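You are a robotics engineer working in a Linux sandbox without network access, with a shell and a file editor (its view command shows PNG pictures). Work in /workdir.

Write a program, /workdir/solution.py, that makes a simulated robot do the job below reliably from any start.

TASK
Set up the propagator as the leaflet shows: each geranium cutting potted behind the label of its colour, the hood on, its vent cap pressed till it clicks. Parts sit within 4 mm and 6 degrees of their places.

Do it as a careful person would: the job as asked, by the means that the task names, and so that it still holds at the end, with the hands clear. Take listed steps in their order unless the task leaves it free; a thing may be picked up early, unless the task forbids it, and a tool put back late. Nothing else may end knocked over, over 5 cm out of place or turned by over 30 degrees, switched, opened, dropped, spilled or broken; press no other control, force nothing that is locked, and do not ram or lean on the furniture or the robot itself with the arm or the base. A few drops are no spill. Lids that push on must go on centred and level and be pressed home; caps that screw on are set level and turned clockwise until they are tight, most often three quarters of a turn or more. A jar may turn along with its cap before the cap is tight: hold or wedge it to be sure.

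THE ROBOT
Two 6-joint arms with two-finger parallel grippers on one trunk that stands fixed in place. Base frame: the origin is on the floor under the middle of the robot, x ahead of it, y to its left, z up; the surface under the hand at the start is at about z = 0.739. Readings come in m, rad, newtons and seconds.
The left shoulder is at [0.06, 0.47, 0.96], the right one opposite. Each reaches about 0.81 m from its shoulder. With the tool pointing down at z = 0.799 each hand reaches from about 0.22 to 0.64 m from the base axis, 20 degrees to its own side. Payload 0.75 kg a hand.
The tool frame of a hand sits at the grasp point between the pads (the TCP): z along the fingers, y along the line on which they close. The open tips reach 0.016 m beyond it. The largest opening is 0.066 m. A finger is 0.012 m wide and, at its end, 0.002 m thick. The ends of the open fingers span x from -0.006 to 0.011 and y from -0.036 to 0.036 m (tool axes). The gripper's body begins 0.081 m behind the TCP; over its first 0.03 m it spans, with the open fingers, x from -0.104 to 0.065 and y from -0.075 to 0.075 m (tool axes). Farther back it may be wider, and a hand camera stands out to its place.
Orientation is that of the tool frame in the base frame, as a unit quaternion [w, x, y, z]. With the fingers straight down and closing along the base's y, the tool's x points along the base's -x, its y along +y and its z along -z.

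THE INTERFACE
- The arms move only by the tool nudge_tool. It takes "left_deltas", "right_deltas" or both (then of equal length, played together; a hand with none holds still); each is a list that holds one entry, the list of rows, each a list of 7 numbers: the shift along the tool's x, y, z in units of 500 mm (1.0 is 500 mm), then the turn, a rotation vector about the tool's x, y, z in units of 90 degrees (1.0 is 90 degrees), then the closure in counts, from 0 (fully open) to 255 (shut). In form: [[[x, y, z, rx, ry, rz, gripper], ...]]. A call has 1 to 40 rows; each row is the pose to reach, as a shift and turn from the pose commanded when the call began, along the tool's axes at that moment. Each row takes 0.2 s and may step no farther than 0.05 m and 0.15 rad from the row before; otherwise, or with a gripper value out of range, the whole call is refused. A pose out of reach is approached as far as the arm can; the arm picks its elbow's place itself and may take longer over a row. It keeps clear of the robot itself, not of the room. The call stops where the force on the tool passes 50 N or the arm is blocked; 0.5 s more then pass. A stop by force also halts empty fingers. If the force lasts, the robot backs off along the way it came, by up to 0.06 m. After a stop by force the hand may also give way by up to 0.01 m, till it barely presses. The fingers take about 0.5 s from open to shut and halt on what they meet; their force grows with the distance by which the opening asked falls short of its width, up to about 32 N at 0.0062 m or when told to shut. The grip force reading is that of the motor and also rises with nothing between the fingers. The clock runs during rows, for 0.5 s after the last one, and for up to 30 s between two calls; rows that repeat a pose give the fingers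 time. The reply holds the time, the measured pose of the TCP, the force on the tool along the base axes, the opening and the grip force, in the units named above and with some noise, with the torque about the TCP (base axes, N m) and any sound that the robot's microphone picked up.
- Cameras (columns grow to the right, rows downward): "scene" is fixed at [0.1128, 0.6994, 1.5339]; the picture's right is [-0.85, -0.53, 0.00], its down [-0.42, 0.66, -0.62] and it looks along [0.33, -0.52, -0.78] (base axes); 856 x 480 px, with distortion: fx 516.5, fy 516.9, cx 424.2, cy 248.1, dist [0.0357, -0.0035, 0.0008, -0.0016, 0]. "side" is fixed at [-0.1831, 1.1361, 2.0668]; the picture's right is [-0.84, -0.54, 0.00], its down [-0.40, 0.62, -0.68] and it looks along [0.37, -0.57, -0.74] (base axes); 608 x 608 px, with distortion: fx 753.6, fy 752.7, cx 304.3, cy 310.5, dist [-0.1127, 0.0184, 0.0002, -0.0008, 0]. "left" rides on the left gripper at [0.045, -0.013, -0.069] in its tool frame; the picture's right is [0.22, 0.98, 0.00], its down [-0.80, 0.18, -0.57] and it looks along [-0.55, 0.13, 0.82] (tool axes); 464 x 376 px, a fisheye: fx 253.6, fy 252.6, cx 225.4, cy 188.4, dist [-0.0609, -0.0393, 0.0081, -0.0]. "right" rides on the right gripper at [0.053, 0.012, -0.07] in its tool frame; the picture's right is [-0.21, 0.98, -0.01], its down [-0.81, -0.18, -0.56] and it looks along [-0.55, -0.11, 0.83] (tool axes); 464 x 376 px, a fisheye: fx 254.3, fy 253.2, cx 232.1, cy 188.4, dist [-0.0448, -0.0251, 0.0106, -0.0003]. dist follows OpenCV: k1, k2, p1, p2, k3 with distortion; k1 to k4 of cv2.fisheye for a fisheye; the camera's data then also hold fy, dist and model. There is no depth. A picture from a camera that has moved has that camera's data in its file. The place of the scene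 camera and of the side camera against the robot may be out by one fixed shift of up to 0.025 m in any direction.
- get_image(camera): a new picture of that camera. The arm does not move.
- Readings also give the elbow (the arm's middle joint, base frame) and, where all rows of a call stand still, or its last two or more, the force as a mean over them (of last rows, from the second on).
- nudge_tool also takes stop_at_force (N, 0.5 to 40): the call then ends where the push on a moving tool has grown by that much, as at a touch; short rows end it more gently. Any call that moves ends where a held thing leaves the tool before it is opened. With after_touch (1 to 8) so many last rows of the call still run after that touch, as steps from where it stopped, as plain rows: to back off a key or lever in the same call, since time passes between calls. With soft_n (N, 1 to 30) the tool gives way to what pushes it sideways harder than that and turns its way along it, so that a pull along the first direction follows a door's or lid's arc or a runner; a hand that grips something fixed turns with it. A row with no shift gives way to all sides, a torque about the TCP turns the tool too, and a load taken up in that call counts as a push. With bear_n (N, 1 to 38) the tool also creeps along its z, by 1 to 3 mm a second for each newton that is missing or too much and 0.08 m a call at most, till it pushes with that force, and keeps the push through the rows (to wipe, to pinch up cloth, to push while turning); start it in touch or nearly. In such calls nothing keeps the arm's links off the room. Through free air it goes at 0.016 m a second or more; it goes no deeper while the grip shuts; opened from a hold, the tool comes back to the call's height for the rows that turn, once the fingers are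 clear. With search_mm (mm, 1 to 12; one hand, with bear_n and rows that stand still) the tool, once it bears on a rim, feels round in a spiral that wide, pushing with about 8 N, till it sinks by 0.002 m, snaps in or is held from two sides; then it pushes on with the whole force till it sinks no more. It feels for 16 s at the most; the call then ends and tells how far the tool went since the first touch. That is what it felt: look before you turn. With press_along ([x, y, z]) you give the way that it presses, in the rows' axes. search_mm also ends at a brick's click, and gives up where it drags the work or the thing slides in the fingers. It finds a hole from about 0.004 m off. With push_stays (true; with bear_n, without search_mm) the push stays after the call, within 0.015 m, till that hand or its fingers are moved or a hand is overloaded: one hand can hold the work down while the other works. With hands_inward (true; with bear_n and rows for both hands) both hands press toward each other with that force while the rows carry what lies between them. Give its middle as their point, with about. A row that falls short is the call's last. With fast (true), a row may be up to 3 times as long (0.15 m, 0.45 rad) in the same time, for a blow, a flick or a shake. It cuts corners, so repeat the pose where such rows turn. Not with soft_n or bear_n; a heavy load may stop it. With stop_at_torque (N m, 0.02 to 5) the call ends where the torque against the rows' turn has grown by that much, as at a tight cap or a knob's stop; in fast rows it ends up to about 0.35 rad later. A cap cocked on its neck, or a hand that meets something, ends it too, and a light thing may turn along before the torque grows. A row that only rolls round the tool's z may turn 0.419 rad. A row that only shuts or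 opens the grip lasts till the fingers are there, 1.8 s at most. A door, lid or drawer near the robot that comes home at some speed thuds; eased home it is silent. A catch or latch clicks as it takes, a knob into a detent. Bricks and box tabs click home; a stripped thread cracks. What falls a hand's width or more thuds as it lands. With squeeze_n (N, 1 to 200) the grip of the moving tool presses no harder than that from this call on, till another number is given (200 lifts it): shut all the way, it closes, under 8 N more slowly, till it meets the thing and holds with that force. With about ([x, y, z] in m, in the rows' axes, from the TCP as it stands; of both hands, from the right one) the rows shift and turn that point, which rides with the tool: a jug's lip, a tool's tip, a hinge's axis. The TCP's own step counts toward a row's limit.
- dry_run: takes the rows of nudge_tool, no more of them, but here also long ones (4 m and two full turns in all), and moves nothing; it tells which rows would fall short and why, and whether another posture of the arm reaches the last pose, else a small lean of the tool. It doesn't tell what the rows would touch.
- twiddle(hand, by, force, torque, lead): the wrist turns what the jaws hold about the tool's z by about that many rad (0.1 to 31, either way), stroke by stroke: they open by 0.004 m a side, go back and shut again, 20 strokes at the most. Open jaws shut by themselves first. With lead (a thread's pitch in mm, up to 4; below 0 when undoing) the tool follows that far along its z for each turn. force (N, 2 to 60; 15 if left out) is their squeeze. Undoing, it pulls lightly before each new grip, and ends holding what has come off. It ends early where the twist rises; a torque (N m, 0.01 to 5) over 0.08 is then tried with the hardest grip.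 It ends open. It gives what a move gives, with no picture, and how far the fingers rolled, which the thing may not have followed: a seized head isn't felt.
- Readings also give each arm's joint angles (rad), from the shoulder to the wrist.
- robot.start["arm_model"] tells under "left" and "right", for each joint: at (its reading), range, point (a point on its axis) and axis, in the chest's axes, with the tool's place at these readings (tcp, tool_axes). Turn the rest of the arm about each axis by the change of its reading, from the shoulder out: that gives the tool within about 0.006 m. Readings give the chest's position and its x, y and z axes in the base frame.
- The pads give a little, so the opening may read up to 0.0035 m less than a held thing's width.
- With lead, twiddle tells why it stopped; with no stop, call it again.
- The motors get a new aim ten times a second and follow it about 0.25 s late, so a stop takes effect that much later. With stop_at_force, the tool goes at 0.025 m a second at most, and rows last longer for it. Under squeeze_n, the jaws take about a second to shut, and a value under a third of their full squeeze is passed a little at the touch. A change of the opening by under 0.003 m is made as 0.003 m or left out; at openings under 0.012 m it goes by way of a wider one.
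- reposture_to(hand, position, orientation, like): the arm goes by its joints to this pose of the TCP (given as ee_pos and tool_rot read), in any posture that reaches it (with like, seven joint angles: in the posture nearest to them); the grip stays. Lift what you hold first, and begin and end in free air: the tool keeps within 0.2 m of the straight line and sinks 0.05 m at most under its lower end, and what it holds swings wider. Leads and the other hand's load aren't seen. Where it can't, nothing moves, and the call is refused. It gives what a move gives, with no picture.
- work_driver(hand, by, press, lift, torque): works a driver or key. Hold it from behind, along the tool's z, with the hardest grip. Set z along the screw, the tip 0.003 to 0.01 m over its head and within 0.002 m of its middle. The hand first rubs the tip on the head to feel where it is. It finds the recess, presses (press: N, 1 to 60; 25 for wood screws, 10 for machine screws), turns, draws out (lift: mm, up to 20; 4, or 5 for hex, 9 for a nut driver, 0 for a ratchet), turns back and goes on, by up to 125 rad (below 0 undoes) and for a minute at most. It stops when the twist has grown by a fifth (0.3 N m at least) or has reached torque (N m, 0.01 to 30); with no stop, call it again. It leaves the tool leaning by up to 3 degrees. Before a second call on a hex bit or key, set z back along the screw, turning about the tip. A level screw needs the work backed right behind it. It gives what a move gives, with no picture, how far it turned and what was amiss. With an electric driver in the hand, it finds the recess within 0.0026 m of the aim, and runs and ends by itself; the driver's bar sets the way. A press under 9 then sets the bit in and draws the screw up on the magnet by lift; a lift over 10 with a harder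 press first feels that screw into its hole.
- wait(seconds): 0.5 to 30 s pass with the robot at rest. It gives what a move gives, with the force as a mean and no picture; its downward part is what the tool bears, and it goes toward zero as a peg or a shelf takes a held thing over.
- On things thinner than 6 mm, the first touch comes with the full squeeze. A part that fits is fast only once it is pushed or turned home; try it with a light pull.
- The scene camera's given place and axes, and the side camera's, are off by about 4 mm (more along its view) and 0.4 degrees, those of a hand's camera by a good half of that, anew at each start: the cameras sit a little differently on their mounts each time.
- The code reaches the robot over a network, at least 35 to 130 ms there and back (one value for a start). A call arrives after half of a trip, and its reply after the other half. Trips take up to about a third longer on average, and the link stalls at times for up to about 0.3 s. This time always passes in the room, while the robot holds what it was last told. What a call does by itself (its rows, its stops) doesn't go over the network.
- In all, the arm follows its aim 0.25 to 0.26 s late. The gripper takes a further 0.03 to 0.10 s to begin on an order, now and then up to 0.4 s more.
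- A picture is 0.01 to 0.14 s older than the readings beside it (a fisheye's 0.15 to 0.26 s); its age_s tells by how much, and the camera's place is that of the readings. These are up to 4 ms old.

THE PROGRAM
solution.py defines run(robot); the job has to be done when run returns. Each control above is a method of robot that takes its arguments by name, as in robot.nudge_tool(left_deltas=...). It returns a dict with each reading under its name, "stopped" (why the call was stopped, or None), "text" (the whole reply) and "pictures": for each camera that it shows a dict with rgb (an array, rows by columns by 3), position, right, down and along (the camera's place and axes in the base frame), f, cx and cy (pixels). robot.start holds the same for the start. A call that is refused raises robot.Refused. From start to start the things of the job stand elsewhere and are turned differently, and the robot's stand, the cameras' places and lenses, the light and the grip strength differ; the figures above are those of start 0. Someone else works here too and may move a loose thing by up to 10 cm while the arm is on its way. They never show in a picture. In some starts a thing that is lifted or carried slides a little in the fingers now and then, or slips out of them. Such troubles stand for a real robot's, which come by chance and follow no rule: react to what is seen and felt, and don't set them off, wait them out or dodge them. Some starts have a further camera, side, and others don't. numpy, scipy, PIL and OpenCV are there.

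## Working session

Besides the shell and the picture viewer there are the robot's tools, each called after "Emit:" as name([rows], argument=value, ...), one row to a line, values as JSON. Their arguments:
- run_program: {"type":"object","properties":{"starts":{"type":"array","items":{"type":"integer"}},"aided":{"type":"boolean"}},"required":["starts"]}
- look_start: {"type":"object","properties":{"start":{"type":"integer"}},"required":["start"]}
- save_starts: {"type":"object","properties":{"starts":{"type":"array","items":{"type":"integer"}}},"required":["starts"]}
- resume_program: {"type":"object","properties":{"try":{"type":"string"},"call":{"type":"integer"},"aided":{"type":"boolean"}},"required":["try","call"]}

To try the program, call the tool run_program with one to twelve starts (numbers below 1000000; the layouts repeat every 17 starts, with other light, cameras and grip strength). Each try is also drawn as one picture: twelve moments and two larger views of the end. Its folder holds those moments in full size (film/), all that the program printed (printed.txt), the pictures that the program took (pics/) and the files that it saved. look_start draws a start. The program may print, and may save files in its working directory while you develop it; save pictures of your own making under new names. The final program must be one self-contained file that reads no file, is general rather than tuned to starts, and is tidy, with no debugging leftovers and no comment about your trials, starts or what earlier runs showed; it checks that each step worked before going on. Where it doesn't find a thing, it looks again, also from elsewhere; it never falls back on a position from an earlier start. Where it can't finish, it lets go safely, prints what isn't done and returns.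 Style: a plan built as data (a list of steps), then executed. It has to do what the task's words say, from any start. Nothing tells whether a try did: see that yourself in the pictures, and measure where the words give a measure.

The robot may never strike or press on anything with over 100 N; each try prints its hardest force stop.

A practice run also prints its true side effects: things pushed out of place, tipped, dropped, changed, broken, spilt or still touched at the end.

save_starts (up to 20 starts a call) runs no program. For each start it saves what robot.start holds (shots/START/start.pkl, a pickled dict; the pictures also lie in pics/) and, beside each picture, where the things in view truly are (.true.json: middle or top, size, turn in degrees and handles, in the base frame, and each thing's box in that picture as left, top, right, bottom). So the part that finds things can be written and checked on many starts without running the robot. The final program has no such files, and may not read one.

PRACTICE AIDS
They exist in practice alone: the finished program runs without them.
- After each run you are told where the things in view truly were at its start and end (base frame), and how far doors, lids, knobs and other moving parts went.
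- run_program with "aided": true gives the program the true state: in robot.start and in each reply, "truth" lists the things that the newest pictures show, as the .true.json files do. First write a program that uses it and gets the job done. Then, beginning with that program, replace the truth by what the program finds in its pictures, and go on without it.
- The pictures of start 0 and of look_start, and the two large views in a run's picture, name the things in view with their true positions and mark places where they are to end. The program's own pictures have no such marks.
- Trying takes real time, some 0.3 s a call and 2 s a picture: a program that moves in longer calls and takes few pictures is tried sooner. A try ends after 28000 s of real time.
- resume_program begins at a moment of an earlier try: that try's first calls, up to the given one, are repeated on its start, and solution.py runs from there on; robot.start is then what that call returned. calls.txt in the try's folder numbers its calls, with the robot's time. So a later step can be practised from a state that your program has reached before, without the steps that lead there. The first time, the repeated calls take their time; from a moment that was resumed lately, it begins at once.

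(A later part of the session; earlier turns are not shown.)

```bash
cd /workdir && cat src/55_scene.py src/65_lookout.py src/70_handling.py
```

```text
# ---------------------------------------------------------------- the table and what is on it

TABLE_HEIGHT = 0.739
LEAFLET_ORDER = ("red", "white", "pink", "purple")  # from the robot's left to its right
WELL_SEEN = 0.5
ROUND = 24


@dataclass(frozen=True)
class Grip:
    """Where the pads hold a thing (mm), the hand's yaw against it (degrees), and gaps between the pads (mm)."""
    point: tuple
    yaw: float
    width: float
    opening: float
    parting: float
    drawback: float = 0.0


@dataclass(frozen=True, eq=False)
class Kind:
    """How a kind of part is handled. Heights are mm above its seat.

    A stage of the way in tells where the leading corner is: its height, how far it is past its place along and
    across the part (mm), and by how many degrees it leads along and across."""
    turns: int  # how many turns about its upright axis leave it the same
    grips: tuple = ()
    squeeze: float = 0.0
    pace: float = 0.15  # m/s at which it is carried
    heft: float = 0.0  # the load that it adds at the shoulder, as a share of the arm's own
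    overhang: float = math.inf  # of the arm, up to which the shoulder is sure to lift it
    way_in: tuple = ()
    probes: tuple = ()  # stages that follow the first one until the corner sinks into its slot
    release: float = 0.0
    play: float = 2.0  # how far off it may be at the first stage
    visibility: float = WELL_SEEN  # the least share of its edges that a picture shows
    tumbles: tuple = ()  # tilts in which it comes to rest when it falls over


BASE = Kind(2, visibility=0.4)
RACK = Kind(2, visibility=0.4)
GRID = Kind(1, tuple(Grip((0, POT_ROW, 5.5), yaw, 20, 36, 30) for yaw in (90, -90)), squeeze=25,
            way_in=((16, -3, -3, 1.7, 5), (7.5, -3, -3, 1.7, 5), (7.5, 2.5, -3, 1.7, 5), (7.5, 1.7, -3, 0, 5),
                    (7.5, 1, 3, 0, 5), (6.5, 0.5, 1.7, 0, 0)),
            play=1.5, visibility=0.75)
POT = Kind(ROUND, (Grip((0, 0, 47), 0, 56, 66, 64),), squeeze=12, way_in=((33,),), release=2, tumbles=(78, 180))
CUTTING = Kind(ROUND, (Grip((0, 0, 36), 0, 38, 62, 58),), squeeze=6, way_in=((52,),), release=22,
               visibility=0.4, tumbles=(83,))
LABEL = Kind(2, (Grip((0, 0, 54), 0, 3, 22, 10), Grip((0, 0, 54), 90, 18, 32, 26, drawback=20)), squeeze=30,
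             way_in=((34, -2.5, 0, 13), (20, 1, 0, 13), (20, 1, 0, 12), (19.5, 1, 0, 9), (18, 0.5)),
             probes=tuple((21, -2, across, 13)
                          for across in (0, 0, 0, 0, -0.8, 0.8, 0.8, -0.8, -1.5, -1.5, 1.5, 1.5, 0)),
             release=2, visibility=0.4, tumbles=(90,))
HOOD = Kind(1, tuple(Grip((0, 0, 107), yaw + skew, 49, 64, 60, abs(skew))
                     for skew in (0, -16, 16) for yaw in (90, -90)),
            squeeze=32, pace=0.06, heft=0.5, overhang=0.475,
            way_in=((11, -6, -6, 2, 5), (3, -6, -6, 2, 5), (3, 5.5, -6, 2, 5), (0.5, 3.5, -6, 0, 5),
                    (0.5, 2, 4.5, 0, 5), (0.5, 1, 3)),
            play=3, visibility=0.3)
CAP = Kind(ROUND, (Grip((0, 0, 13), 0, 31, 48, 42),), squeeze=25,
           way_in=((9, -3.5, 0, 12), (1.5, -3.5, 0, 12), (1.5, 3, 0, 12), (1, 2)),
           release=-1, play=0.9, visibility=0.3, tumbles=(46, 180))


class Part(Thing):
    def __init__(self, world, name, shape, kind):
        super().__init__(world, name, shape)
        self.kind = kind
        self.last_parent = self.last_pose = None

    def lose(self):
        if self.root().parent:
            for part in self.family():
                part.last_pose = part.pose
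        self.last_parent, self.parent = self.parent or self.last_parent, None

    def foot(self):
        return self.shape.corners[self.shape.corners[:, 2] < 1] * MM * self.world.size

    def turns(self):
        return [turn(Z * angle) for angle in np.linspace(0, 2 * math.pi, self.kind.turns, endpoint=False)]

    def rest(self, tilt=0, height=0):
        """The part's pose, at the nominal size, when it rests with that tilt on a level so many mm over the table."""
        tilted = turn(X * tilt * DEG)
        corners = self.shape.solids[0].corners if self.kind is CUTTING else self.shape.corners
        return raised(tilted, (height - moved(tilted, corners)[:, 2].min()) * MM)

    def lay(self, parent, where):
        """Let the part ride on a parent, at a pose given in the base frame."""
        local = inverse(parent.pose) @ where
        local[:3, 3] /= self.world.size if isinstance(parent, Thing) else 1
        self.put(parent, local, np.zeros(6))

    def doubt(self, shift, tilt):
        """Allow that the part has moved on its parent by about so many mm and degrees, in the ways that it can."""
        if self.parent is self.world.table and not is_upright(self.pose):
            about, freedom = pose(self.middle), [1, 1, 0.3, 0.3, 0.3, 1]
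        elif self.parent is self.world.table:
            about, freedom = pose(self.middle), [1, 1, 0.3 * (self.kind is LABEL), 0, 0, 1]
        elif isinstance(self.parent, Thing):
            about, freedom = pose(self.middle), np.ones(6)
        else:
            about, freedom = self.parent.pose @ pose(FINGERTIP), [1, 0.3, 1, 0.6, 1, 0.3]
        step = inverse(self.pose) @ about
        axes = step[:3, :3]
        root = np.block([[axes, np.cross(step[:3, 3], axes.T).T], [0 * axes, axes]]) * spread(shift, tilt) * freedom
        root[5] *= self.kind.turns != ROUND
        self.belief.loosen(self.own, root)

    def family(self):
        """The part and all that rides on it."""
        return [self] + [rider for part in self.world.parts.values() if part.parent is self for rider in part.family()]

    def root(self):
        return self.parent.root() if isinstance(self.parent, Part) else self


class World:
    def __init__(self, robot):
        self.robot = robot
        self.belief = belief = Belief()
        self.size_index = belief.add([0.03], 0.98)[0]
        height = belief.add([0.012], TABLE_HEIGHT)
        self.table = Frame(belief, height, lambda state: pose(Z * state[height]))
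        self.tabletop = np.array([[0, 0, 1]])  # bounds of the area that is known to be table
        self.arms = {side: Arm(self, robot, side) for side in ("left", "right")}
        self.fixed_cameras = {name: self._fixed_camera(Picture(name, data))
                              for name, data in robot.start["pictures"].items() if name not in self.arms}
        colours = sorted(LEAFLET_ORDER, key="white".__eq__)
        kit = [("base", base_shape(), BASE), ("grid", grid_shape(), GRID),
               *((f"{colour} pot", pot_shape(), POT) for colour in colours),
               ("hood", hood_shape(), HOOD), ("rack", rack_shape(), RACK), ("cap", cap_shape(), CAP),
               *((f"{colour} cutting", cutting_shape(colour), CUTTING) for colour in colours),
               *((f"{colour} label", label_shape(colour), LABEL) for colour in colours)]
        self.parts = {name: Part(self, name, shape, kind) for name, shape, kind in kit}

    def _fixed_camera(self, picture):
        error = self.belief.add(spread(13, 0.5))
        return Frame(self.belief, error, lambda state: picture.told @ twist(state[error]))

    @property
    def size(self):
        return self.belief.mean[self.size_index]

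    def known(self):
        return [part for part in self.parts.values() if part.root().parent]

    def standing(self):
        return [part for part in self.known() if all(part is not arm.held for arm in self.arms.values())]

    def obstacles(self, *exempt):
        return [(part.shape, part.model) for part in self.standing() if part not in exempt]

    def ceiling(self):
        """A height that clears everything on the table, also what is out of sight."""
        tops = [moved(model, shape.corners)[:, 2].max() for shape, model in self.obstacles()]
        tallest = 0.16 if self.parts["hood"].parent is self.parts["base"] else 0.115
        return max([self.table.pose[2, 3] + tallest, *tops]) + 0.025

    def off_groove(self, label):
        """The way from the rack's groove to a label that stands on the rack."""
        rack = self.parts["rack"]
        if label.kind is not LABEL or not (rack.parent and label.parent and is_upright(label.pose)):
            return np.zeros(3)
        return rack.pose[:3, 1] * (inverse(rack.pose) @ label.pose)[1, 3]

    def forget_jitter(self):
        for arm in self.arms.values():
            arm.forget_jitter()

    def make_room(self, arm):
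        for other in self.arms.values():
            if other is not arm:
                other.park()

    def picture(self, camera):
        return self.situate(Picture(camera, self.robot.get_image(camera=camera)["pictures"][camera]))

    def situate(self, picture):
        picture.camera = self.fixed_cameras.get(picture.name) or self.arms[picture.name].camera()
        picture.screens = [part for arm in self.arms.values() for part in arm.screens(picture.name)]
        return picture

    def fit(self, picture, things, needed=0.0):
        """Fit things together, leaving out those that the picture doesn't bear out.

        Gives the share of their edges that was found, or None if they aren't in view."""
        fit = Fit(self, picture, things).search().refine()
        if not fit.edges:
            return None
        support = fit.support
        overall = np.average(list(support.values()), weights=[edges.share.sum() for edges in fit.edges.values()])
        if overall >= needed:
            borne_out = [thing for thing in support if support[thing] >= min(WELL_SEEN, needed or 1)]
            if len(borne_out) < len(support):
                fit.keep(borne_out).refine((2.5, 2))
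            if fit.edges:
                fit.accept()
        return overall

    def track(self, picture, part):
        """Follow a part and its riders, searching wider if need be. False if it is gone, None if out of view."""
        for shift, tilt, margin in ((0, 0, 0), (8, 4, 0.1)):
            cov = self.belief.cov.copy()
            part.doubt(shift, tilt)
            needed = part.kind.visibility + margin
            support = self.fit(picture, part.family(), needed)
            if support is None and not shift:
                return None
            if support is not None and support >= needed:
                return True
            self.belief.cov = cov
        return False


AHEAD = np.array([0.5, 0.15, TABLE_HEIGHT])
# Where each hand's camera is aimed, from the base's middle (m), with the hand's swerve and pitch (degrees).
OUTLOOKS = {
    "right": [(-0.07, -0.1, 0, 0), (-0.13, -0.22, 0, 10), (-0.09, -0.22, 55, -10), (-0.02, -0.24, -55, 10),
              (0.08, -0.22, 0, 15)],
    "left": [(-0.07, 0.1, 0, 0), (0.12, 0, 0, 15), (0.05, 0.15, -55, 10), (-0.02, 0.2, 55, -10),
             (0.08, 0.3, 0, -10), (0.06, 0.28, -65, -15)],
}
SEARCH_SPOTS = ((0, 0, 0), (-0.1, 0.12, 0), (0.05, -0.15, 0))  # from where a lost part was last known to be
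SEARCH_ATTITUDES = ((-60, -5), (0, -20), (60, -5))


class Lookout:
    """Finds the parts, at first and whenever one is not where it was thought to be."""

    def __init__(self, world):
        self.world = world
        self.blank = world.belief.mean.copy(), world.belief.cov.copy()
        self.vouched = set()  # parts that were missed during this step, yet turned out not to have moved

    def fixed_pictures(self):
        for arm in self.world.arms.values():
            arm.park()
        return [self.world.picture(camera) for camera in sorted(self.world.fixed_cameras)]

    def picture_of(self, arm, point, swerve, pitch, distance=0.3):
        self.world.make_room(arm)
        arm.travel(arm.view(point, swerve * DEG, pitch * DEG, distance))
        return self.world.picture(arm.side)

    def first_survey(self):
        """Calibrate all cameras on the large parts, then find the rest in all pictures together."""
        world, base = self.world, self.world.parts["base"]
        pictures = [*map(world.picture, sorted(world.fixed_cameras)), *self.fixed_pictures()]
        self.calibrate(pictures)
        for side, outlooks in OUTLOOKS.items():
            for x, y, swerve, pitch in outlooks:
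                middle = base.middle if base.parent else AHEAD
                pictures.append(self.picture_of(world.arms[side], middle + [x, y, 0], swerve, pitch))
                self.register(pictures[-1])
        dice = np.random.default_rng(0)
        orders = [pictures, pictures[::-1], *(dice.permutation(pictures) for _ in range(3))]
        self.calibrate(max(orders, key=self.calibrate))
        for side, picture in {each.name: each for each in pictures if each.name in world.arms}.items():
            world.fit(picture, world.arms[side].fingers_in(picture))
        self.find(pictures, [part for part in world.parts.values() if not part.parent])
        feet = [moved(part.model, part.shape.corners)[:, :2] for part in world.known()]
        if feet:
            world.tabletop = ConvexHull(np.vstack(feet)).equations

    def calibrate(self, pictures):
        """Register pictures from scratch and tell how well they then agree. An early mismatch spoils the later fits."""
        world = self.world
        world.belief.mean, world.belief.cov = map(np.copy, self.blank)
        for part in world.parts.values():
            part.parent = None
        for picture in pictures:
            self.register(picture)
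        world.forget_jitter()
        fits = [Fit(world, picture, world.known()).refine((2,)) for picture in pictures]
        return sum((fit.support[part] - WELL_SEEN) * edges.share.sum()
                   for fit in fits for part, edges in fit.edges.items())

    def register(self, picture):
        """Fit a picture to the known parts, and take up further landmarks that it shows beyond doubt."""
        world = self.world
        known = world.known()
        world.forget_jitter()
        if known and (world.fit(picture, known, WELL_SEEN) or 0) < WELL_SEEN:
            return
        for part in world.parts.values():
            if part.kind in (BASE, GRID, POT) and not part.parent:
                survey = Survey(world, [picture], world.known())
                score, place = survey.search(part, [part.rest()], *self.whereabouts(part))[0]
                self.suppose(part, place)
                fit = Fit(world, picture, [part]).search()
                part.doubt(40, 15)
                if score > CONVINCING and fit.refine().support.get(part, 0) > max(0.65, part.kind.visibility):
                    fit.accept()
                else:
                    part.parent = None

    def whereabouts(self, part):
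        """A point and a radius within which a part is to be expected."""
        parts = self.world.parts
        if part.last_parent:
            return part.last_pose[:3, 3], 0.2
        if part.kind is LABEL and parts["rack"].parent:
            return parts["rack"].middle, 0.13
        return (parts["base"].middle, 0.42) if parts["base"].parent else (AHEAD, 0.5)

    def find(self, pictures, parts, fallen=False):
        """Take up those parts whose colours and edges agree with the pictures at some pose."""
        world, belief = self.world, self.world.belief
        survey = Survey(world, pictures, world.standing())
        for part in parts:
            levels = {RACK_PLATE * (part.kind is LABEL), *[0, 36] * fallen}
            candidates = []
            for tilt in (0, *part.kind.tumbles * fallen):
                candidates += survey.search(part, [part.rest(tilt, level) for level in levels], *self.whereabouts(part))
            if part.last_parent in world.known():
                self.suppose(part, part.last_pose)
                candidates.insert(0, (survey.score(part) + CONVINCING, part.last_pose))
            twins = [other.middle for other in world.standing() if other.kind is part.kind and other is not part]
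            before, best, to_beat = (belief.mean, belief.cov), None, CONVINCING + WELL_SEEN
            for score, place in candidates:
                if score > max(CONVINCING / 2, to_beat - 1):
                    belief.mean, belief.cov = map(np.copy, before)
                    support = self.adopt(pictures, part, place)
                    is_taken = any(np.linalg.norm(twin - part.middle) < 15 * MM for twin in twins)
                    is_seen = support > min(WELL_SEEN, part.kind.visibility) or place is part.last_pose
                    if score + support > to_beat and is_seen and not is_taken:
                        best, to_beat = place, score + support
            belief.mean, belief.cov = before
            part.parent = None
            if best is not None:
                self.adopt(pictures, part, best)
                if part.kind is LABEL and not is_upright(best) and survey.is_reversed(part):
                    other_end = pose(2 * part.middle - part.pose[:3, 3], part.pose[:3, :3])
                    self.adopt(pictures, part, other_end @ turn(X * math.pi))
                if part.kind is HOOD and part.parent is world.table and survey.has_vent_at_other_end(part):
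                    part.lay(world.table, part.pose @ turn(Z * math.pi))
                    part.doubt(3, 1)
                survey.allow_for([part])

    def suppose(self, part, place):
        world, rack = self.world, self.world.parts["rack"]
        is_on_rack = rack.parent and np.linalg.norm(place[:3, 3] - rack.middle) < 0.1
        if part.kind is LABEL and is_upright(place) and is_on_rack:
            place = pose(place[:3, 3], rack.pose[:3, :3])
        if part.kind in (BASE, HOOD) and place[:3, 0] @ (part.last_pose[:3, 0] if part.last_parent else -Y) < 0:
            place = place @ turn(Z * math.pi)
        part.lay(part.last_parent if place is part.last_pose else world.table, place)
        part.doubt(4, 300 / part.shape.radius)

    def adopt(self, pictures, part, place):
        """Take a part to be near a pose and fit it to the closest pictures. Gives the share of its edges found."""
        def coarseness(picture):
            return np.linalg.norm(picture.camera.pose[:3, 3] - part.middle) / picture.focal[0]

        self.suppose(part, place)
        supports = []
        for picture in sorted(pictures, key=coarseness):
            self.world.forget_jitter()
            support = self.world.fit(picture, part.family(), part.kind.visibility) if len(supports) < 5 else None
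            supports += [] if support is None else [support]
        return sum(supports) / max(2, len(supports))

    def colour_score(self, pictures, part):
        others = [other for other in self.world.known() if other is not part]
        return Survey(self.world, pictures, others).score(part)

    def check(self, picture, part, doubt):
        """Follow a part that may have moved by about so many mm, or give it up as lost."""
        part.doubt(doubt, doubt / (5 if part.kind is BASE else 2))
        tracked = self.world.track(picture, part)
        if not tracked and part not in self.vouched:
            needed = 0.1 if tracked is None else 0.4 if part.kind.visibility < WELL_SEEN else math.inf
            if self.colour_score([picture], part) < needed:
                part.lose()
                raise Trouble(f"the {part.name} is not where it was")
        return picture

    def shows(self, picture, part):
        support = Fit(self.world, picture, [part]).refine().support.get(part, 0)
        return support > part.kind.visibility + 0.1 or self.colour_score([picture], part) > 0.4

    def confirm(self, arm, parts):
        """See that parts are where they should be, from further sides if need be. Those that aren't are lost."""
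        root = parts[0].root()
        try:
            for swerve in (None, -40, 40, 0):
                if swerve is None:
                    picture = self.world.picture(arm.side)
                else:
                    picture = self.picture_of(arm, parts[0].middle, swerve, 0, 0.22)
                self.check(picture, root, 2)
                parts = [part for part in parts if not self.shows(picture, part)]
                if not parts:
                    return
            raise Trouble(f"the {parts[0].name} is not seen in its place")
        finally:
            for part in parts[::-1]:
                part.lose()

    def find_again(self):
        """Look for the parts whose places aren't known, from more and more sides."""
        world = self.world
        pictures = self.fixed_pictures()
        for part in world.parts.values():
            for offset in SEARCH_SPOTS:
                if part.parent or part.kind is RACK:
                    break
                point = self.whereabouts(part)[0] + offset
                point[2] = world.table.pose[2, 3] + 0.03
                free = [arm for arm in world.arms.values() if not arm.held]
                arm = min(free, key=lambda each: np.linalg.norm(each.shoulder[:3, 3] - point))
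                pictures += [self.picture_of(arm, point, swerve, pitch) for swerve, pitch in SEARCH_ATTITUDES]
                self.find(pictures, [part], fallen=bool(part.kind.tumbles))
                self.vouched.discard(part)
                if part.parent and part.last_parent and gap_between(part.pose, part.last_pose)[0] < 5 * MM:
                    self.vouched.add(part)


# ---------------------------------------------------------------- choosing how to hold and carry a part

PITCHES = np.array([0, 7, -7, 14, -14, 21, -21, 28, -28, 34, 40, 45, 50, 55, 60, 65, 70]) * DEG
TURNING_PITCHES = np.array([90, -90, 45, -45, 35, -35, 55, -55, 70, -70, 110, -110, 130, -130, 20, -20, 180]) * DEG
TIPPINGS = (0, 4, -4)  # degrees by which a standing label may be tipped, to spare the arm its full stretch
PAD_DEPTH = 4 * MM
DETOUR = 10.0
ROOM_BEHIND = 0.03  # how much nearer to the leaflet a part may be slid


@dataclass
class Seat:
    """Where a part is to go: on which parent, and at what pose on it in a kit of the nominal size."""
    parent: object
    local: np.ndarray

    def pose(self, world):
        scale = world.size if isinstance(self.parent, Part) else 1
        return self.parent.pose @ pose(self.local[:3, 3] * scale, self.local[:3, :3])

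    def height_of(self, part):
        """How far the highest point of a part's foot is above the seat."""
        return moved(inverse(self.pose(part.world)) @ part.pose, part.foot())[:, 2].max()


@dataclass
class Hold:
    cost: float
    arm: Arm = None
    grip: Grip = None
    tool: np.ndarray = None  # in the part's frame
    seat: Seat = None
    tipping: np.ndarray = None  # how the closing fingers tip the part about its foot


def awkwardness(arm, tool, gap, obstacles):
    """The cost of a tool pose: tilt, nearness to joint limits and to other things. Infinite if it can't be had."""
    leeway = min(arm.leeway(tool), arm.leeway(raised(tool, 0.06)))
    if leeway < 0.02:
        return math.inf
    parts = hand_parts(tool, gap)
    room = clearance(parts, obstacles)
    body, *fingers = ((lowest([part]) - arm.world.table.pose[2, 3]) / MM for part in parts)
    room = min(room, body)
    if room < 1.5 or min(fingers) < -8:
        return math.inf
    tilt = math.pi - lean(tool)
    stretch = max(0.0, np.linalg.norm(moved(tool, -Z * HAND) - arm.shoulder[:3, 3]) - 0.5)
    return ((tilt / 0.4) ** 2 + (stretch / 0.035) ** 2 + (max(0.0, 0.25 - leeway) / 0.12) ** 2 + (6 / room) ** 2
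            + 0.04 * arm.joints_for(tool)[5] ** 2)


def choose_hold(world, part, start, seat, bound=math.inf, foreseen=()):
    """The easiest way to take a part at a pose and let it go at a seat, if any costs less than a bound."""
    to_come = [(other.shape, place.pose(world) @ inverse(other.pose) @ other.model) for other, place in foreseen]
    around_start = world.obstacles(part, part.parent, *dict(foreseen)) + to_come
    around_goal = world.obstacles(part, seat.parent, *dict(foreseen)) + to_come
    goal = raised(seat.pose(world), part.kind.release * MM * isinstance(seat.parent, Part))
    pitches = PITCHES if is_upright(start) and is_upright(goal) else TURNING_PITCHES
    tippings = TIPPINGS if part.kind is LABEL and is_upright(start) else (0,)
    best = Hold(bound)
    for grip, pitch, arm in itertools.product(part.kind.grips, pitches, world.arms.values()):
        if grip.drawback + 2 * (pitch / 0.4) ** 2 * (pitches is PITCHES) >= best.cost:
            continue
        plain = hand_pose(np.array(grip.point) * MM * world.size, grip.yaw * DEG, pitch) @ pose(Z * PAD_DEPTH)
        tools = [each @ plain for each in part.turns()]
        leaving = grip.drawback + min(awkwardness(arm, goal @ tool, grip.parting * MM, around_goal) for tool in tools)
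        for tool, angle in itertools.product(tools, tippings) if leaving < best.cost else ():
            tipping = turn(X * angle * DEG)
            strain = max(0.0, arm.overhang(start @ tool) - part.kind.overhang) / 0.003 + 0.75 * abs(angle)
            cost = leaving + strain + awkwardness(arm, start @ tipping @ tool, grip.opening * MM, around_start)
            if cost < best.cost:
                best = Hold(cost, arm, grip, tool, seat, tipping)
    return best


def stopovers(world, part):
    """A few free places on the table where a part can be put down to be taken anew."""
    shoulders = np.array([arm.shoulder[:2, 3] for arm in world.arms.values()])
    spots = np.indices(np.array(MAP_CELLS) // 5).reshape(2, -1).T * 5 * CELL + MAP_CORNER
    reaches = np.linalg.norm(spots[:, None] - shoulders, axis=2)
    rests = [turn(Z * heading(part.pose)) @ part.rest()] * (part.kind is not LABEL)
    if not is_upright(part.pose) and part.kind.tumbles:
        rests += [turn(Z * yaw * DEG) @ part.rest(part.kind.tumbles[0]) for yaw in range(0, 360, 60)]
    obstacles = world.obstacles(part)

    def is_free(seat, room):
        model = in_mm(seat.pose(world))
        overhang = (moved(model, part.shape.corners)[:, :2] @ world.tabletop[:, :2].T + world.tabletop[:, 2]).max()
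        allowed = 0.02 if part.kind is HOOD else -0.015
        return overhang < allowed and clearance([(part.shape, model)], obstacles, room) >= room

    for rest, remoteness, room in itertools.product(rests, (reaches.max(1), *abs(reaches.T - 0.4)), (25, 60)):
        seats = (Seat(world.table, pose([*spot, rest[2, 3] * world.size], rest[:3, :3]))
                 for spot in spots[remoteness.argsort()])
        yield from itertools.islice((seat for seat in seats if is_free(seat, room)), 1)


def choose_route(world, part, seat, detour=DETOUR, foreseen=()):
    """The hold with which a part starts for its seat: directly, or toward a stopover if that is worth the detour."""
    best = choose_hold(world, part, part.pose, seat, foreseen=foreseen)
    bound = best.cost - detour
    for stop in stopovers(world, part) if best.cost > DETOUR + 3 else ():
        first = choose_hold(world, part, part.pose, stop, bound)
        if first.arm:
            second = choose_hold(world, part, stop.pose(world), seat, bound - first.cost, foreseen)
            if second.arm:
                best, bound = first, first.cost + second.cost
    return best


def choose_slide(world, arm):
    """Tool poses that slide the held part over the table until it can be lifted, as far as there is room."""
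    part, tool, obstacles = arm.held, arm.tool.pose, world.obstacles()
    middle, model, base = part.middle, part.model, world.parts["base"]

    def shift(cell):
        return pose(middle + np.r_[cell[:2], 0] * 0.012, rotation(Z * cell[2] * 3 * DEG)) @ pose(-middle)

    def room(cell):
        """All round, toward the leaflet, and toward the base, whose lip would catch a rising rim."""
        load = [(part.shape, shift(cell) @ model)]
        return np.array([clearance(load + hand_parts(shift(cell) @ tool, arm.gap), obstacles, 7),
                         -moved(shift(cell) @ model, part.shape.corners)[:, 0].max(),
                         clearance(load, [(base.shape, base.model)], 18)])

    here = (0, 0, 0)
    needed = room(here) - [0, ROOM_BEHIND, 0]
    first = best = (arm.overhang(tool), [here])
    frontier, seen = [first], {here}
    while frontier and best[0] > part.kind.overhang:
        overhang, path = heapq.heappop(frontier)
        *can_pass, can_rise = room(path[-1]) >= needed
        if all(can_pass) and overhang < first[0] + 0.015:
            if can_rise:
                best = min(best, (overhang, path))
            for cell in set(itertools.product(*(range(each - 1, each + 2) for each in path[-1]))) - seen:
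                seen.add(cell)
                if cell[1] <= 22 and abs(cell[2]) <= 6 and arm.leeway(shift(cell) @ tool) > 0:
                    heapq.heappush(frontier, (arm.overhang(shift(cell) @ tool), path + [cell]))
    return [shift(cell) @ tool for cell in best[1]]
```

```bash
cd /workdir && cat src/40_world.py src/45_fitting.py; cat t52.py
```

```text
# ---------------------------------------------------------------- what the robot believes

class Belief:
    """One Gaussian over all that is uncertain: calibration, table height, kit size and every pose."""

    def __init__(self):
        self.mean = np.zeros(0)
        self.cov = np.zeros((0, 0))

    def add(self, spread, mean=0.0):
        index = len(self.mean) + np.arange(len(spread))
        self.mean = np.pad(self.mean, (0, len(spread)))
        self.cov = np.pad(self.cov, (0, len(spread)))
        self.reset(index, spread, mean)
        return index

    def reset(self, index, spread, mean=0.0):
        self.mean[index] = mean
        self.cov[index, :] = self.cov[:, index] = 0
        self.loosen(index, np.diag(spread))

    def loosen(self, index, root):
        self.cov[np.ix_(index, index)] += root @ root.T

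    def root(self, index):
        """A matrix that turns independent unit deviations into deviations of these entries."""
        block = self.cov[np.ix_(index, index)]
        size = np.sqrt(np.abs(np.diag(block))) + 1e-9
        values, vectors = np.linalg.eigh(block / size / size[:, None])
        return size[:, None] * vectors * np.sqrt(np.maximum(values, 0))


def spread(shift, tilt):
    """Standard deviations of a pose from mm and degrees (one number each, or one an axis)."""
    return np.r_[np.ones(3) * shift * MM, np.ones(3) * tilt * DEG]


class Frame:
    """A pose that depends on some entries (index) of the belief."""

    def __init__(self, belief, index, at):
        self.belief, self.index, self.at = belief, index, at

    @property
    def pose(self):
        return self.at(self.belief.mean)


def slopes(function, state, index):
    """A function's value and its derivatives by some entries of the state."""
    value, changes = function(state), []
    for entry in index:
        nudged = state.copy()
        nudged[entry] += 1e-6
        changes.append((function(nudged) - value) / 1e-6)
    return value, np.array(changes)


class Thing:
    """A shape that rides on a parent: the table, another thing or a hand."""

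    def __init__(self, world, name, shape, scaled=True):
        self.world, self.belief = world, world.belief
        self.name, self.shape, self.scaled = name, shape, scaled
        self.own = self.belief.add(np.zeros(6))
        self.parent = None
        self.local = np.eye(4)

    def put(self, parent, local, uncertainty):
        """Place the thing on a parent. On another thing, local is given for a kit of the nominal size."""
        self.parent, self.local = parent, local
        self.belief.reset(self.own, uncertainty)

    @property
    def index(self):
        return np.unique(np.r_[self.parent.index, self.own, self.world.size_index])

    def at(self, state):
        local = self.local.copy()
        if isinstance(self.parent, Thing):
            local[:3, 3] *= state[self.world.size_index]
        return self.parent.at(state) @ local @ twist(state[self.own])

    def model_at(self, state):
        """From the shape's mm to the base frame."""
        model = self.at(state)
        model[:3, :3] *= MM * (state[self.world.size_index] if self.scaled else 1)
        return model

    @property
    def pose(self):
        return self.at(self.belief.mean)

    @property
    def model(self):
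        return self.model_at(self.belief.mean)

    @property
    def middle(self):
        return moved(self.model, self.shape.middle)


# ---------------------------------------------------------------- fitting shapes to pictures

def edge_samples(shape, eye):
    """All edge samples of a shape: rows, whether they face the eye, tint inside, tint outside (nan: what's behind)."""
    rows, shown, inside, outside = [], [], [], []
    groups = [(*solid.outline(eye), solid.material, None) for solid in shape.solids]
    groups += [(samples, samples[:, 2] < eye[2], inner, outer) for samples, inner, outer in shape.marks]
    for samples, facing, inner, outer in groups:
        rows.append(samples)
        shown.append(facing)
        inside.append(np.tile(TINTS[inner], (len(samples), 1)))
        outside.append(np.tile(TINTS[outer] if outer else [np.nan] * 3, (len(samples), 1)))
    return np.vstack(rows), np.concatenate(shown), np.vstack(inside), np.vstack(outside)


def first_hits(placed, eye, rays, margin=0.0, veiled=False):
    """Distance to the first opaque solid along each ray, and its tint. placed: (shape, model matrix) pairs."""
    distance = np.full(len(rays), np.inf)
    tint = np.tile(TINTS["table"], (len(rays), 1))
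    for shape, model in placed:
        back = np.linalg.inv(model)
        local_eye, local_rays = moved(back, eye), rays @ back[:3, :3].T
        miss = np.linalg.norm(np.cross(shape.middle - local_eye, unit(local_rays)), axis=1)
        near = np.flatnonzero(miss < shape.radius + margin)
        for solid in shape.solids if len(near) else ():
            if veiled or solid.material != "clear":
                entry = solid.entry(local_eye, local_rays[near], margin)
                nearer = entry < distance[near]
                distance[near[nearer]] = entry[nearer]
                tint[near[nearer]] = TINTS[solid.material]
    return distance, tint


class Edges:
    """The edges of a shape that should show in a picture, with the colour step expected across each."""

    def __init__(self, picture, camera, shape, model, others):
        eye, seen_from = camera[:3, 3], inverse(camera) @ model
        rows, shown, inside, outside = edge_samples(shape, moved(np.linalg.inv(model), eye))
        pixels = picture.project(moved(seen_from, rows[:, :3]))
        shown = shown & picture.shows(pixels)
        rows, inside, outside, pixels = rows[shown], inside[shown], outside[shown], pixels[shown]
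        points = rows[:, :3]
        along = picture.project(moved(seen_from, points + 0.2 * rows[:, 3:6])) - pixels
        outward = picture.project(moved(seen_from, points + 0.2 * rows[:, 6:])) - pixels
        normals = unit(along)[:, ::-1] * [1, -1]
        normals *= np.sign((normals * outward).sum(1))[:, None]
        distance = np.linalg.norm(moved(model, points) - eye, axis=1)

        beside = picture.rays(pixels + 1.5 * normals) @ camera[:3, :3].T
        behind, tint = first_hits([(shape, model), *others], eye, beside)
        is_mark = ~np.isnan(outside[:, 0])
        step = inside - np.where(is_mark[:, None], outside, tint)
        hue = step - step.mean(1, keepdims=True)
        blend_of = unit(hue + (step - hue) * np.where(np.linalg.norm(hue, axis=1, keepdims=True) > 0.2, 0.012, 1))
        strength = (blend_of * step).sum(1)
        cover = first_hits(others, eye, unit(moved(model, points) - eye), 2.0, shape.faint)[0]
        keep = (strength > 0.15) & (cover > distance - 4 * MM) & (is_mark | (behind > distance - 3 * MM))

        self.picture = picture
        self.points, self.pixels, self.normals = points[keep], pixels[keep], normals[keep]
        self.blend, self.strength, self.distance = blend_of[keep], strength[keep], distance[keep]
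        self.length = np.linalg.norm(along, axis=1)[keep]
        self.contrast = (blend_of * 2 * np.tanh(step / 2)).sum(1)[keep]
        self.roughness = shape.roughness * MM * picture.focal[0] / self.distance
        crowd = np.linalg.norm(self.pixels[:, None] - self.pixels, axis=2) < 3
        self.share = 1 / np.maximum(1, (crowd & (self.normals @ self.normals.T > 0.5)).sum(1))

    def agreement(self, pixels, blur, some=slice(None)):
        """How well the picture shows these edges at each set of pixels: 1 at best."""
        reach = self.normals[some] * max(1.2, 1.2 * blur)
        image = self.picture.smooth(blur)
        step = ((lookup(image, pixels - reach) - lookup(image, pixels + reach)) * self.blend[some]).sum(-1)
        return np.tanh(2.5 * np.maximum(step / self.strength[some], -0.05)) @ self.share[some] / self.share[some].sum()

    def locate(self, pixels, reach):
        """Where the picture has each edge, near these pixels, and how clear it is there (0: not found)."""
        offsets = np.arange(-reach - 1.5, reach + 1.75, 0.5)
        line = pixels[:, None] + offsets[:, None] * self.normals[:, None]
        along = (self.normals[:, ::-1] * [1, -1])[:, None]
        colours = sum(lookup(self.picture.plain, line + side * along) for side in (-2.1, -0.7, 0.7, 2.1))
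        profile = (colours / colours.mean(1, keepdims=True) * self.blend[:, None]).sum(2)
        step = (profile[:, :-4] - profile[:, 4:]) / self.contrast[:, None]
        before, here, after = step[:, :-2], step[:, 1:-1], step[:, 2:]
        offsets = offsets[3:-3]
        peaks = np.where((here >= before) & (here > after), here, 0)
        best = (np.minimum(peaks, 0.8) * np.exp(-0.5 * (offsets / reach) ** 2)).argmax(1)
        before, here, after, peak = (values[np.arange(len(best)), best] for values in (before, here, after, peaks))
        shift = offsets[best] + np.clip(0.25 * (before - after) / np.minimum(before - 2 * here + after, -1e-9), -1, 1)
        return pixels + shift[:, None] * self.normals, np.where(peak > 0.12, np.minimum(peak / 0.35, 1), 0)


class Fit:
    """Pulls a copy of the belief toward the edges that some things show in one picture."""

    def __init__(self, world, picture, things):
        self.world, self.belief, self.picture = world, world.belief, picture
        self.camera = picture.camera
        self.state = self.belief.mean.copy()
        self.keep(things)

    def _sample(self):
        camera = self.camera.at(self.state)
        placed = {thing: (thing.shape, thing.model_at(self.state)) for thing in (*self.world.known(), *self.things)}
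        self.edges = {}
        for thing in self.things:
            others = [entry for other, entry in placed.items() if other is not thing]
            edges = Edges(self.picture, camera, *placed[thing], others + self.picture.screens * thing.scaled)
            if edges.share.sum() >= 5:
                self.edges[thing] = edges
        self.index = np.unique(np.concatenate([self.camera.index, *(thing.index for thing in self.edges)]))

    def keep(self, things):
        self.things, self.support = things, {}
        self._sample()
        return self

    def _project(self):
        """For each thing: the pixels of its edges, and their derivatives by the entries in index."""
        view, view_slopes = slopes(lambda state: inverse(self.camera.at(state)), self.state, self.camera.index)
        for thing, edges in self.edges.items():
            model, model_slopes = slopes(thing.model_at, self.state, thing.index)
            change = np.zeros((len(self.index), 4, 4))
            change[np.searchsorted(self.index, self.camera.index)] += view_slopes @ model
            change[np.searchsorted(self.index, thing.index)] += view @ model_slopes
            points = moved(view @ model, edges.points)
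            pixels = self.picture.project(points)
            lens = np.stack([self.picture.project(points + 1e-6 * axis) - pixels for axis in (X, Y, Z)], 2) / 1e-6
            shifts = np.einsum("kij,nj->nik", change[:, :3], np.c_[edges.points, np.ones(len(points))])
            yield edges, pixels, lens @ shifts

    def search(self):
        """Try many of the poses that the belief allows, and narrow down on those that suit the picture."""
        if not self.edges:
            return self
        parts = list(self._project())
        root = self.belief.root(self.index)
        stride = 1 + sum(len(pixels) for _, pixels, _ in parts) // 300
        some = slice(None, None, stride)
        sway = np.vstack([jacobian[some].reshape(-1, len(root)) for _, _, jacobian in parts]) @ root
        _, sizes, modes = np.linalg.svd(sway / math.sqrt(len(sway) / 2), full_matrices=False)
        if sizes[0] < 1.2:
            return self
        count = min(7, (sizes > 0.5).sum())
        sizes, modes = sizes[:count], root @ modes[:count].T
        weights = np.sqrt([edges.share.sum() for edges, _, _ in parts])
        dice = np.random.default_rng(0)
        draws, width = 1.3 * dice.standard_normal((int(np.clip(sizes[0] ** 2 * 20, 300, 3000)), count)), 0.4
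        for _ in range(7):
            blur = min((0, 1, 2, 3), key=lambda level: abs(level - 0.5 * width * sizes[0]))
            merit = sum(weight * edges.agreement(pixels[some] + np.moveaxis(jacobian[some] @ modes @ draws.T, 2, 0),
                                                 blur, some)
                        for weight, (edges, pixels, jacobian) in zip(weights, parts)) / weights.sum()
            best = draws[np.argsort(0.003 * (draws ** 2).sum(1) - merit)[:12]]
            steps = np.minimum(0.5, 0.6 * width * sizes[0] / sizes) * dice.standard_normal((240, count))
            draws, width = np.vstack([best, np.repeat(best, 20, 0) + steps]), width * 0.65
        self.state[self.index] += modes @ best[0]
        self._sample()
        return self

    def refine(self, reaches=(4, 2.5, 2)):
        """An iterated Kalman update on the nearest edges. Sets support: the share of each thing's edges found."""
        if not self.edges:
            return self
        prior = self.belief.cov[np.ix_(self.index, self.index)]
        for reach in reaches:
            begun = (self.state - self.belief.mean)[self.index]
            rows = []
            for edges, pixels, jacobian in self._project():
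                found, clarity = edges.locate(pixels, reach)
                slope = np.einsum("ni,nik->nk", edges.normals, jacobian)
                rows.append((edges, slope, ((found - pixels) * edges.normals).sum(1) + slope @ begun, clarity))
            change = begun
            for tolerance in (reach, reach / 2, 1.0, 0.8):
                self.information, pull = np.zeros_like(prior), np.zeros(len(prior))
                for edges, slope, miss, clarity in rows:
                    misfit = (miss - slope @ change) / np.hypot(tolerance, edges.roughness)
                    edges.weight = clarity * edges.share / (1 + misfit ** 2) ** 2
                    information, gradient = self._evidence(edges, slope, miss)
                    self.information += information
                    pull += gradient
                self.gain = np.linalg.inv(np.eye(len(prior)) + self.information @ prior)
                change = prior @ self.gain @ pull
            self.state = self.belief.mean + self.belief.cov[:, self.index] @ self.gain @ pull
        for thing, (edges, slope, miss, clarity) in zip(self.edges, rows):
            allowed = 1.1 + 1.5 * edges.roughness
            is_found = (clarity > 0) & (abs(miss - slope @ change) < allowed)
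            self.support[thing] = edges.share @ is_found / edges.share.sum()
        return self

    def _evidence(self, edges, slope, miss):
        """Normal equations of one thing's edges, allowing for a common shift and swelling of its outline."""
        weight = edges.weight / (0.45 ** 2 + (2.5 * edges.roughness) ** 2)
        common = np.c_[edges.normals, np.ones(len(miss))]
        slack = 0.2 + 0.7 * edges.roughness.mean()
        both = np.c_[slope, miss]
        coupling = common.T * weight @ both
        inner = common.T * weight @ common + np.diag(1 / np.array([slack, slack, 0.35]) ** 2)
        normal = both.T * weight @ both - coupling.T @ np.linalg.solve(inner, coupling)
        return normal[:-1, :-1], normal[:-1, -1]

    def accept(self):
        columns = self.belief.cov[:, self.index]
        shrink = columns @ self.gain @ self.information @ columns.T
        self.belief.cov -= (shrink + shrink.T) / 2
        self.belief.mean = self.state


from held import *
R=pickle.load(open('/tmp/scan.pkl','rb')); dice=np.random.default_rng(1)
def about(v): return pose(FINGERTIP,rotation(v))@pose(-FINGERTIP)
def foot(part): return (inverse(part.parent.pose)@part.pose)[:3,3]/MM
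def follow(w,p,part):
    keep=part.local; out=[]
    for a in range(-24,25,4):
        part.local=about(Y*a*DEG)@keep
        f=Fit(w,p,[part]).search().refine(); e=f.edges.get(part)
        m=w.belief.mean; w.belief.mean=f.state; ft=foot(part); w.belief.mean=m
        out.append((a,ft,None) if e is None else (a,ft,(e.weight/e.share,e.length,e.points)))
    part.local=keep
    return out
O=[]; k=int(sys.argv[1])
sel=[(h,r) for h,r in zip(H,R) if r[3]>-3 and 70<r[4]<95 and not(h['run']=='048_start210' and 'red' in h['name'])]
for h,r in sel[k::2]:
    for d in (0,dice.choice([-18,-10,10,18])):
        w,p,part=load(h); true=foot(part); part.put(part.parent,inverse(part.parent.pose)@part.pose,np.zeros(6))
        part.local=pose(Z*-2*MM*(d!=0))@about(np.array([dice.normal()*2,d,0])*DEG)@part.local; part.doubt(1.5,3)
        t=time.time(); O.append((h['run'],h['n'],h['name'],r[3],d,true,follow(w,p,part)))
print(len(O),time.time()-t); pickle.dump(O,open(f'/tmp/fol{k}.pkl','wb'))
```

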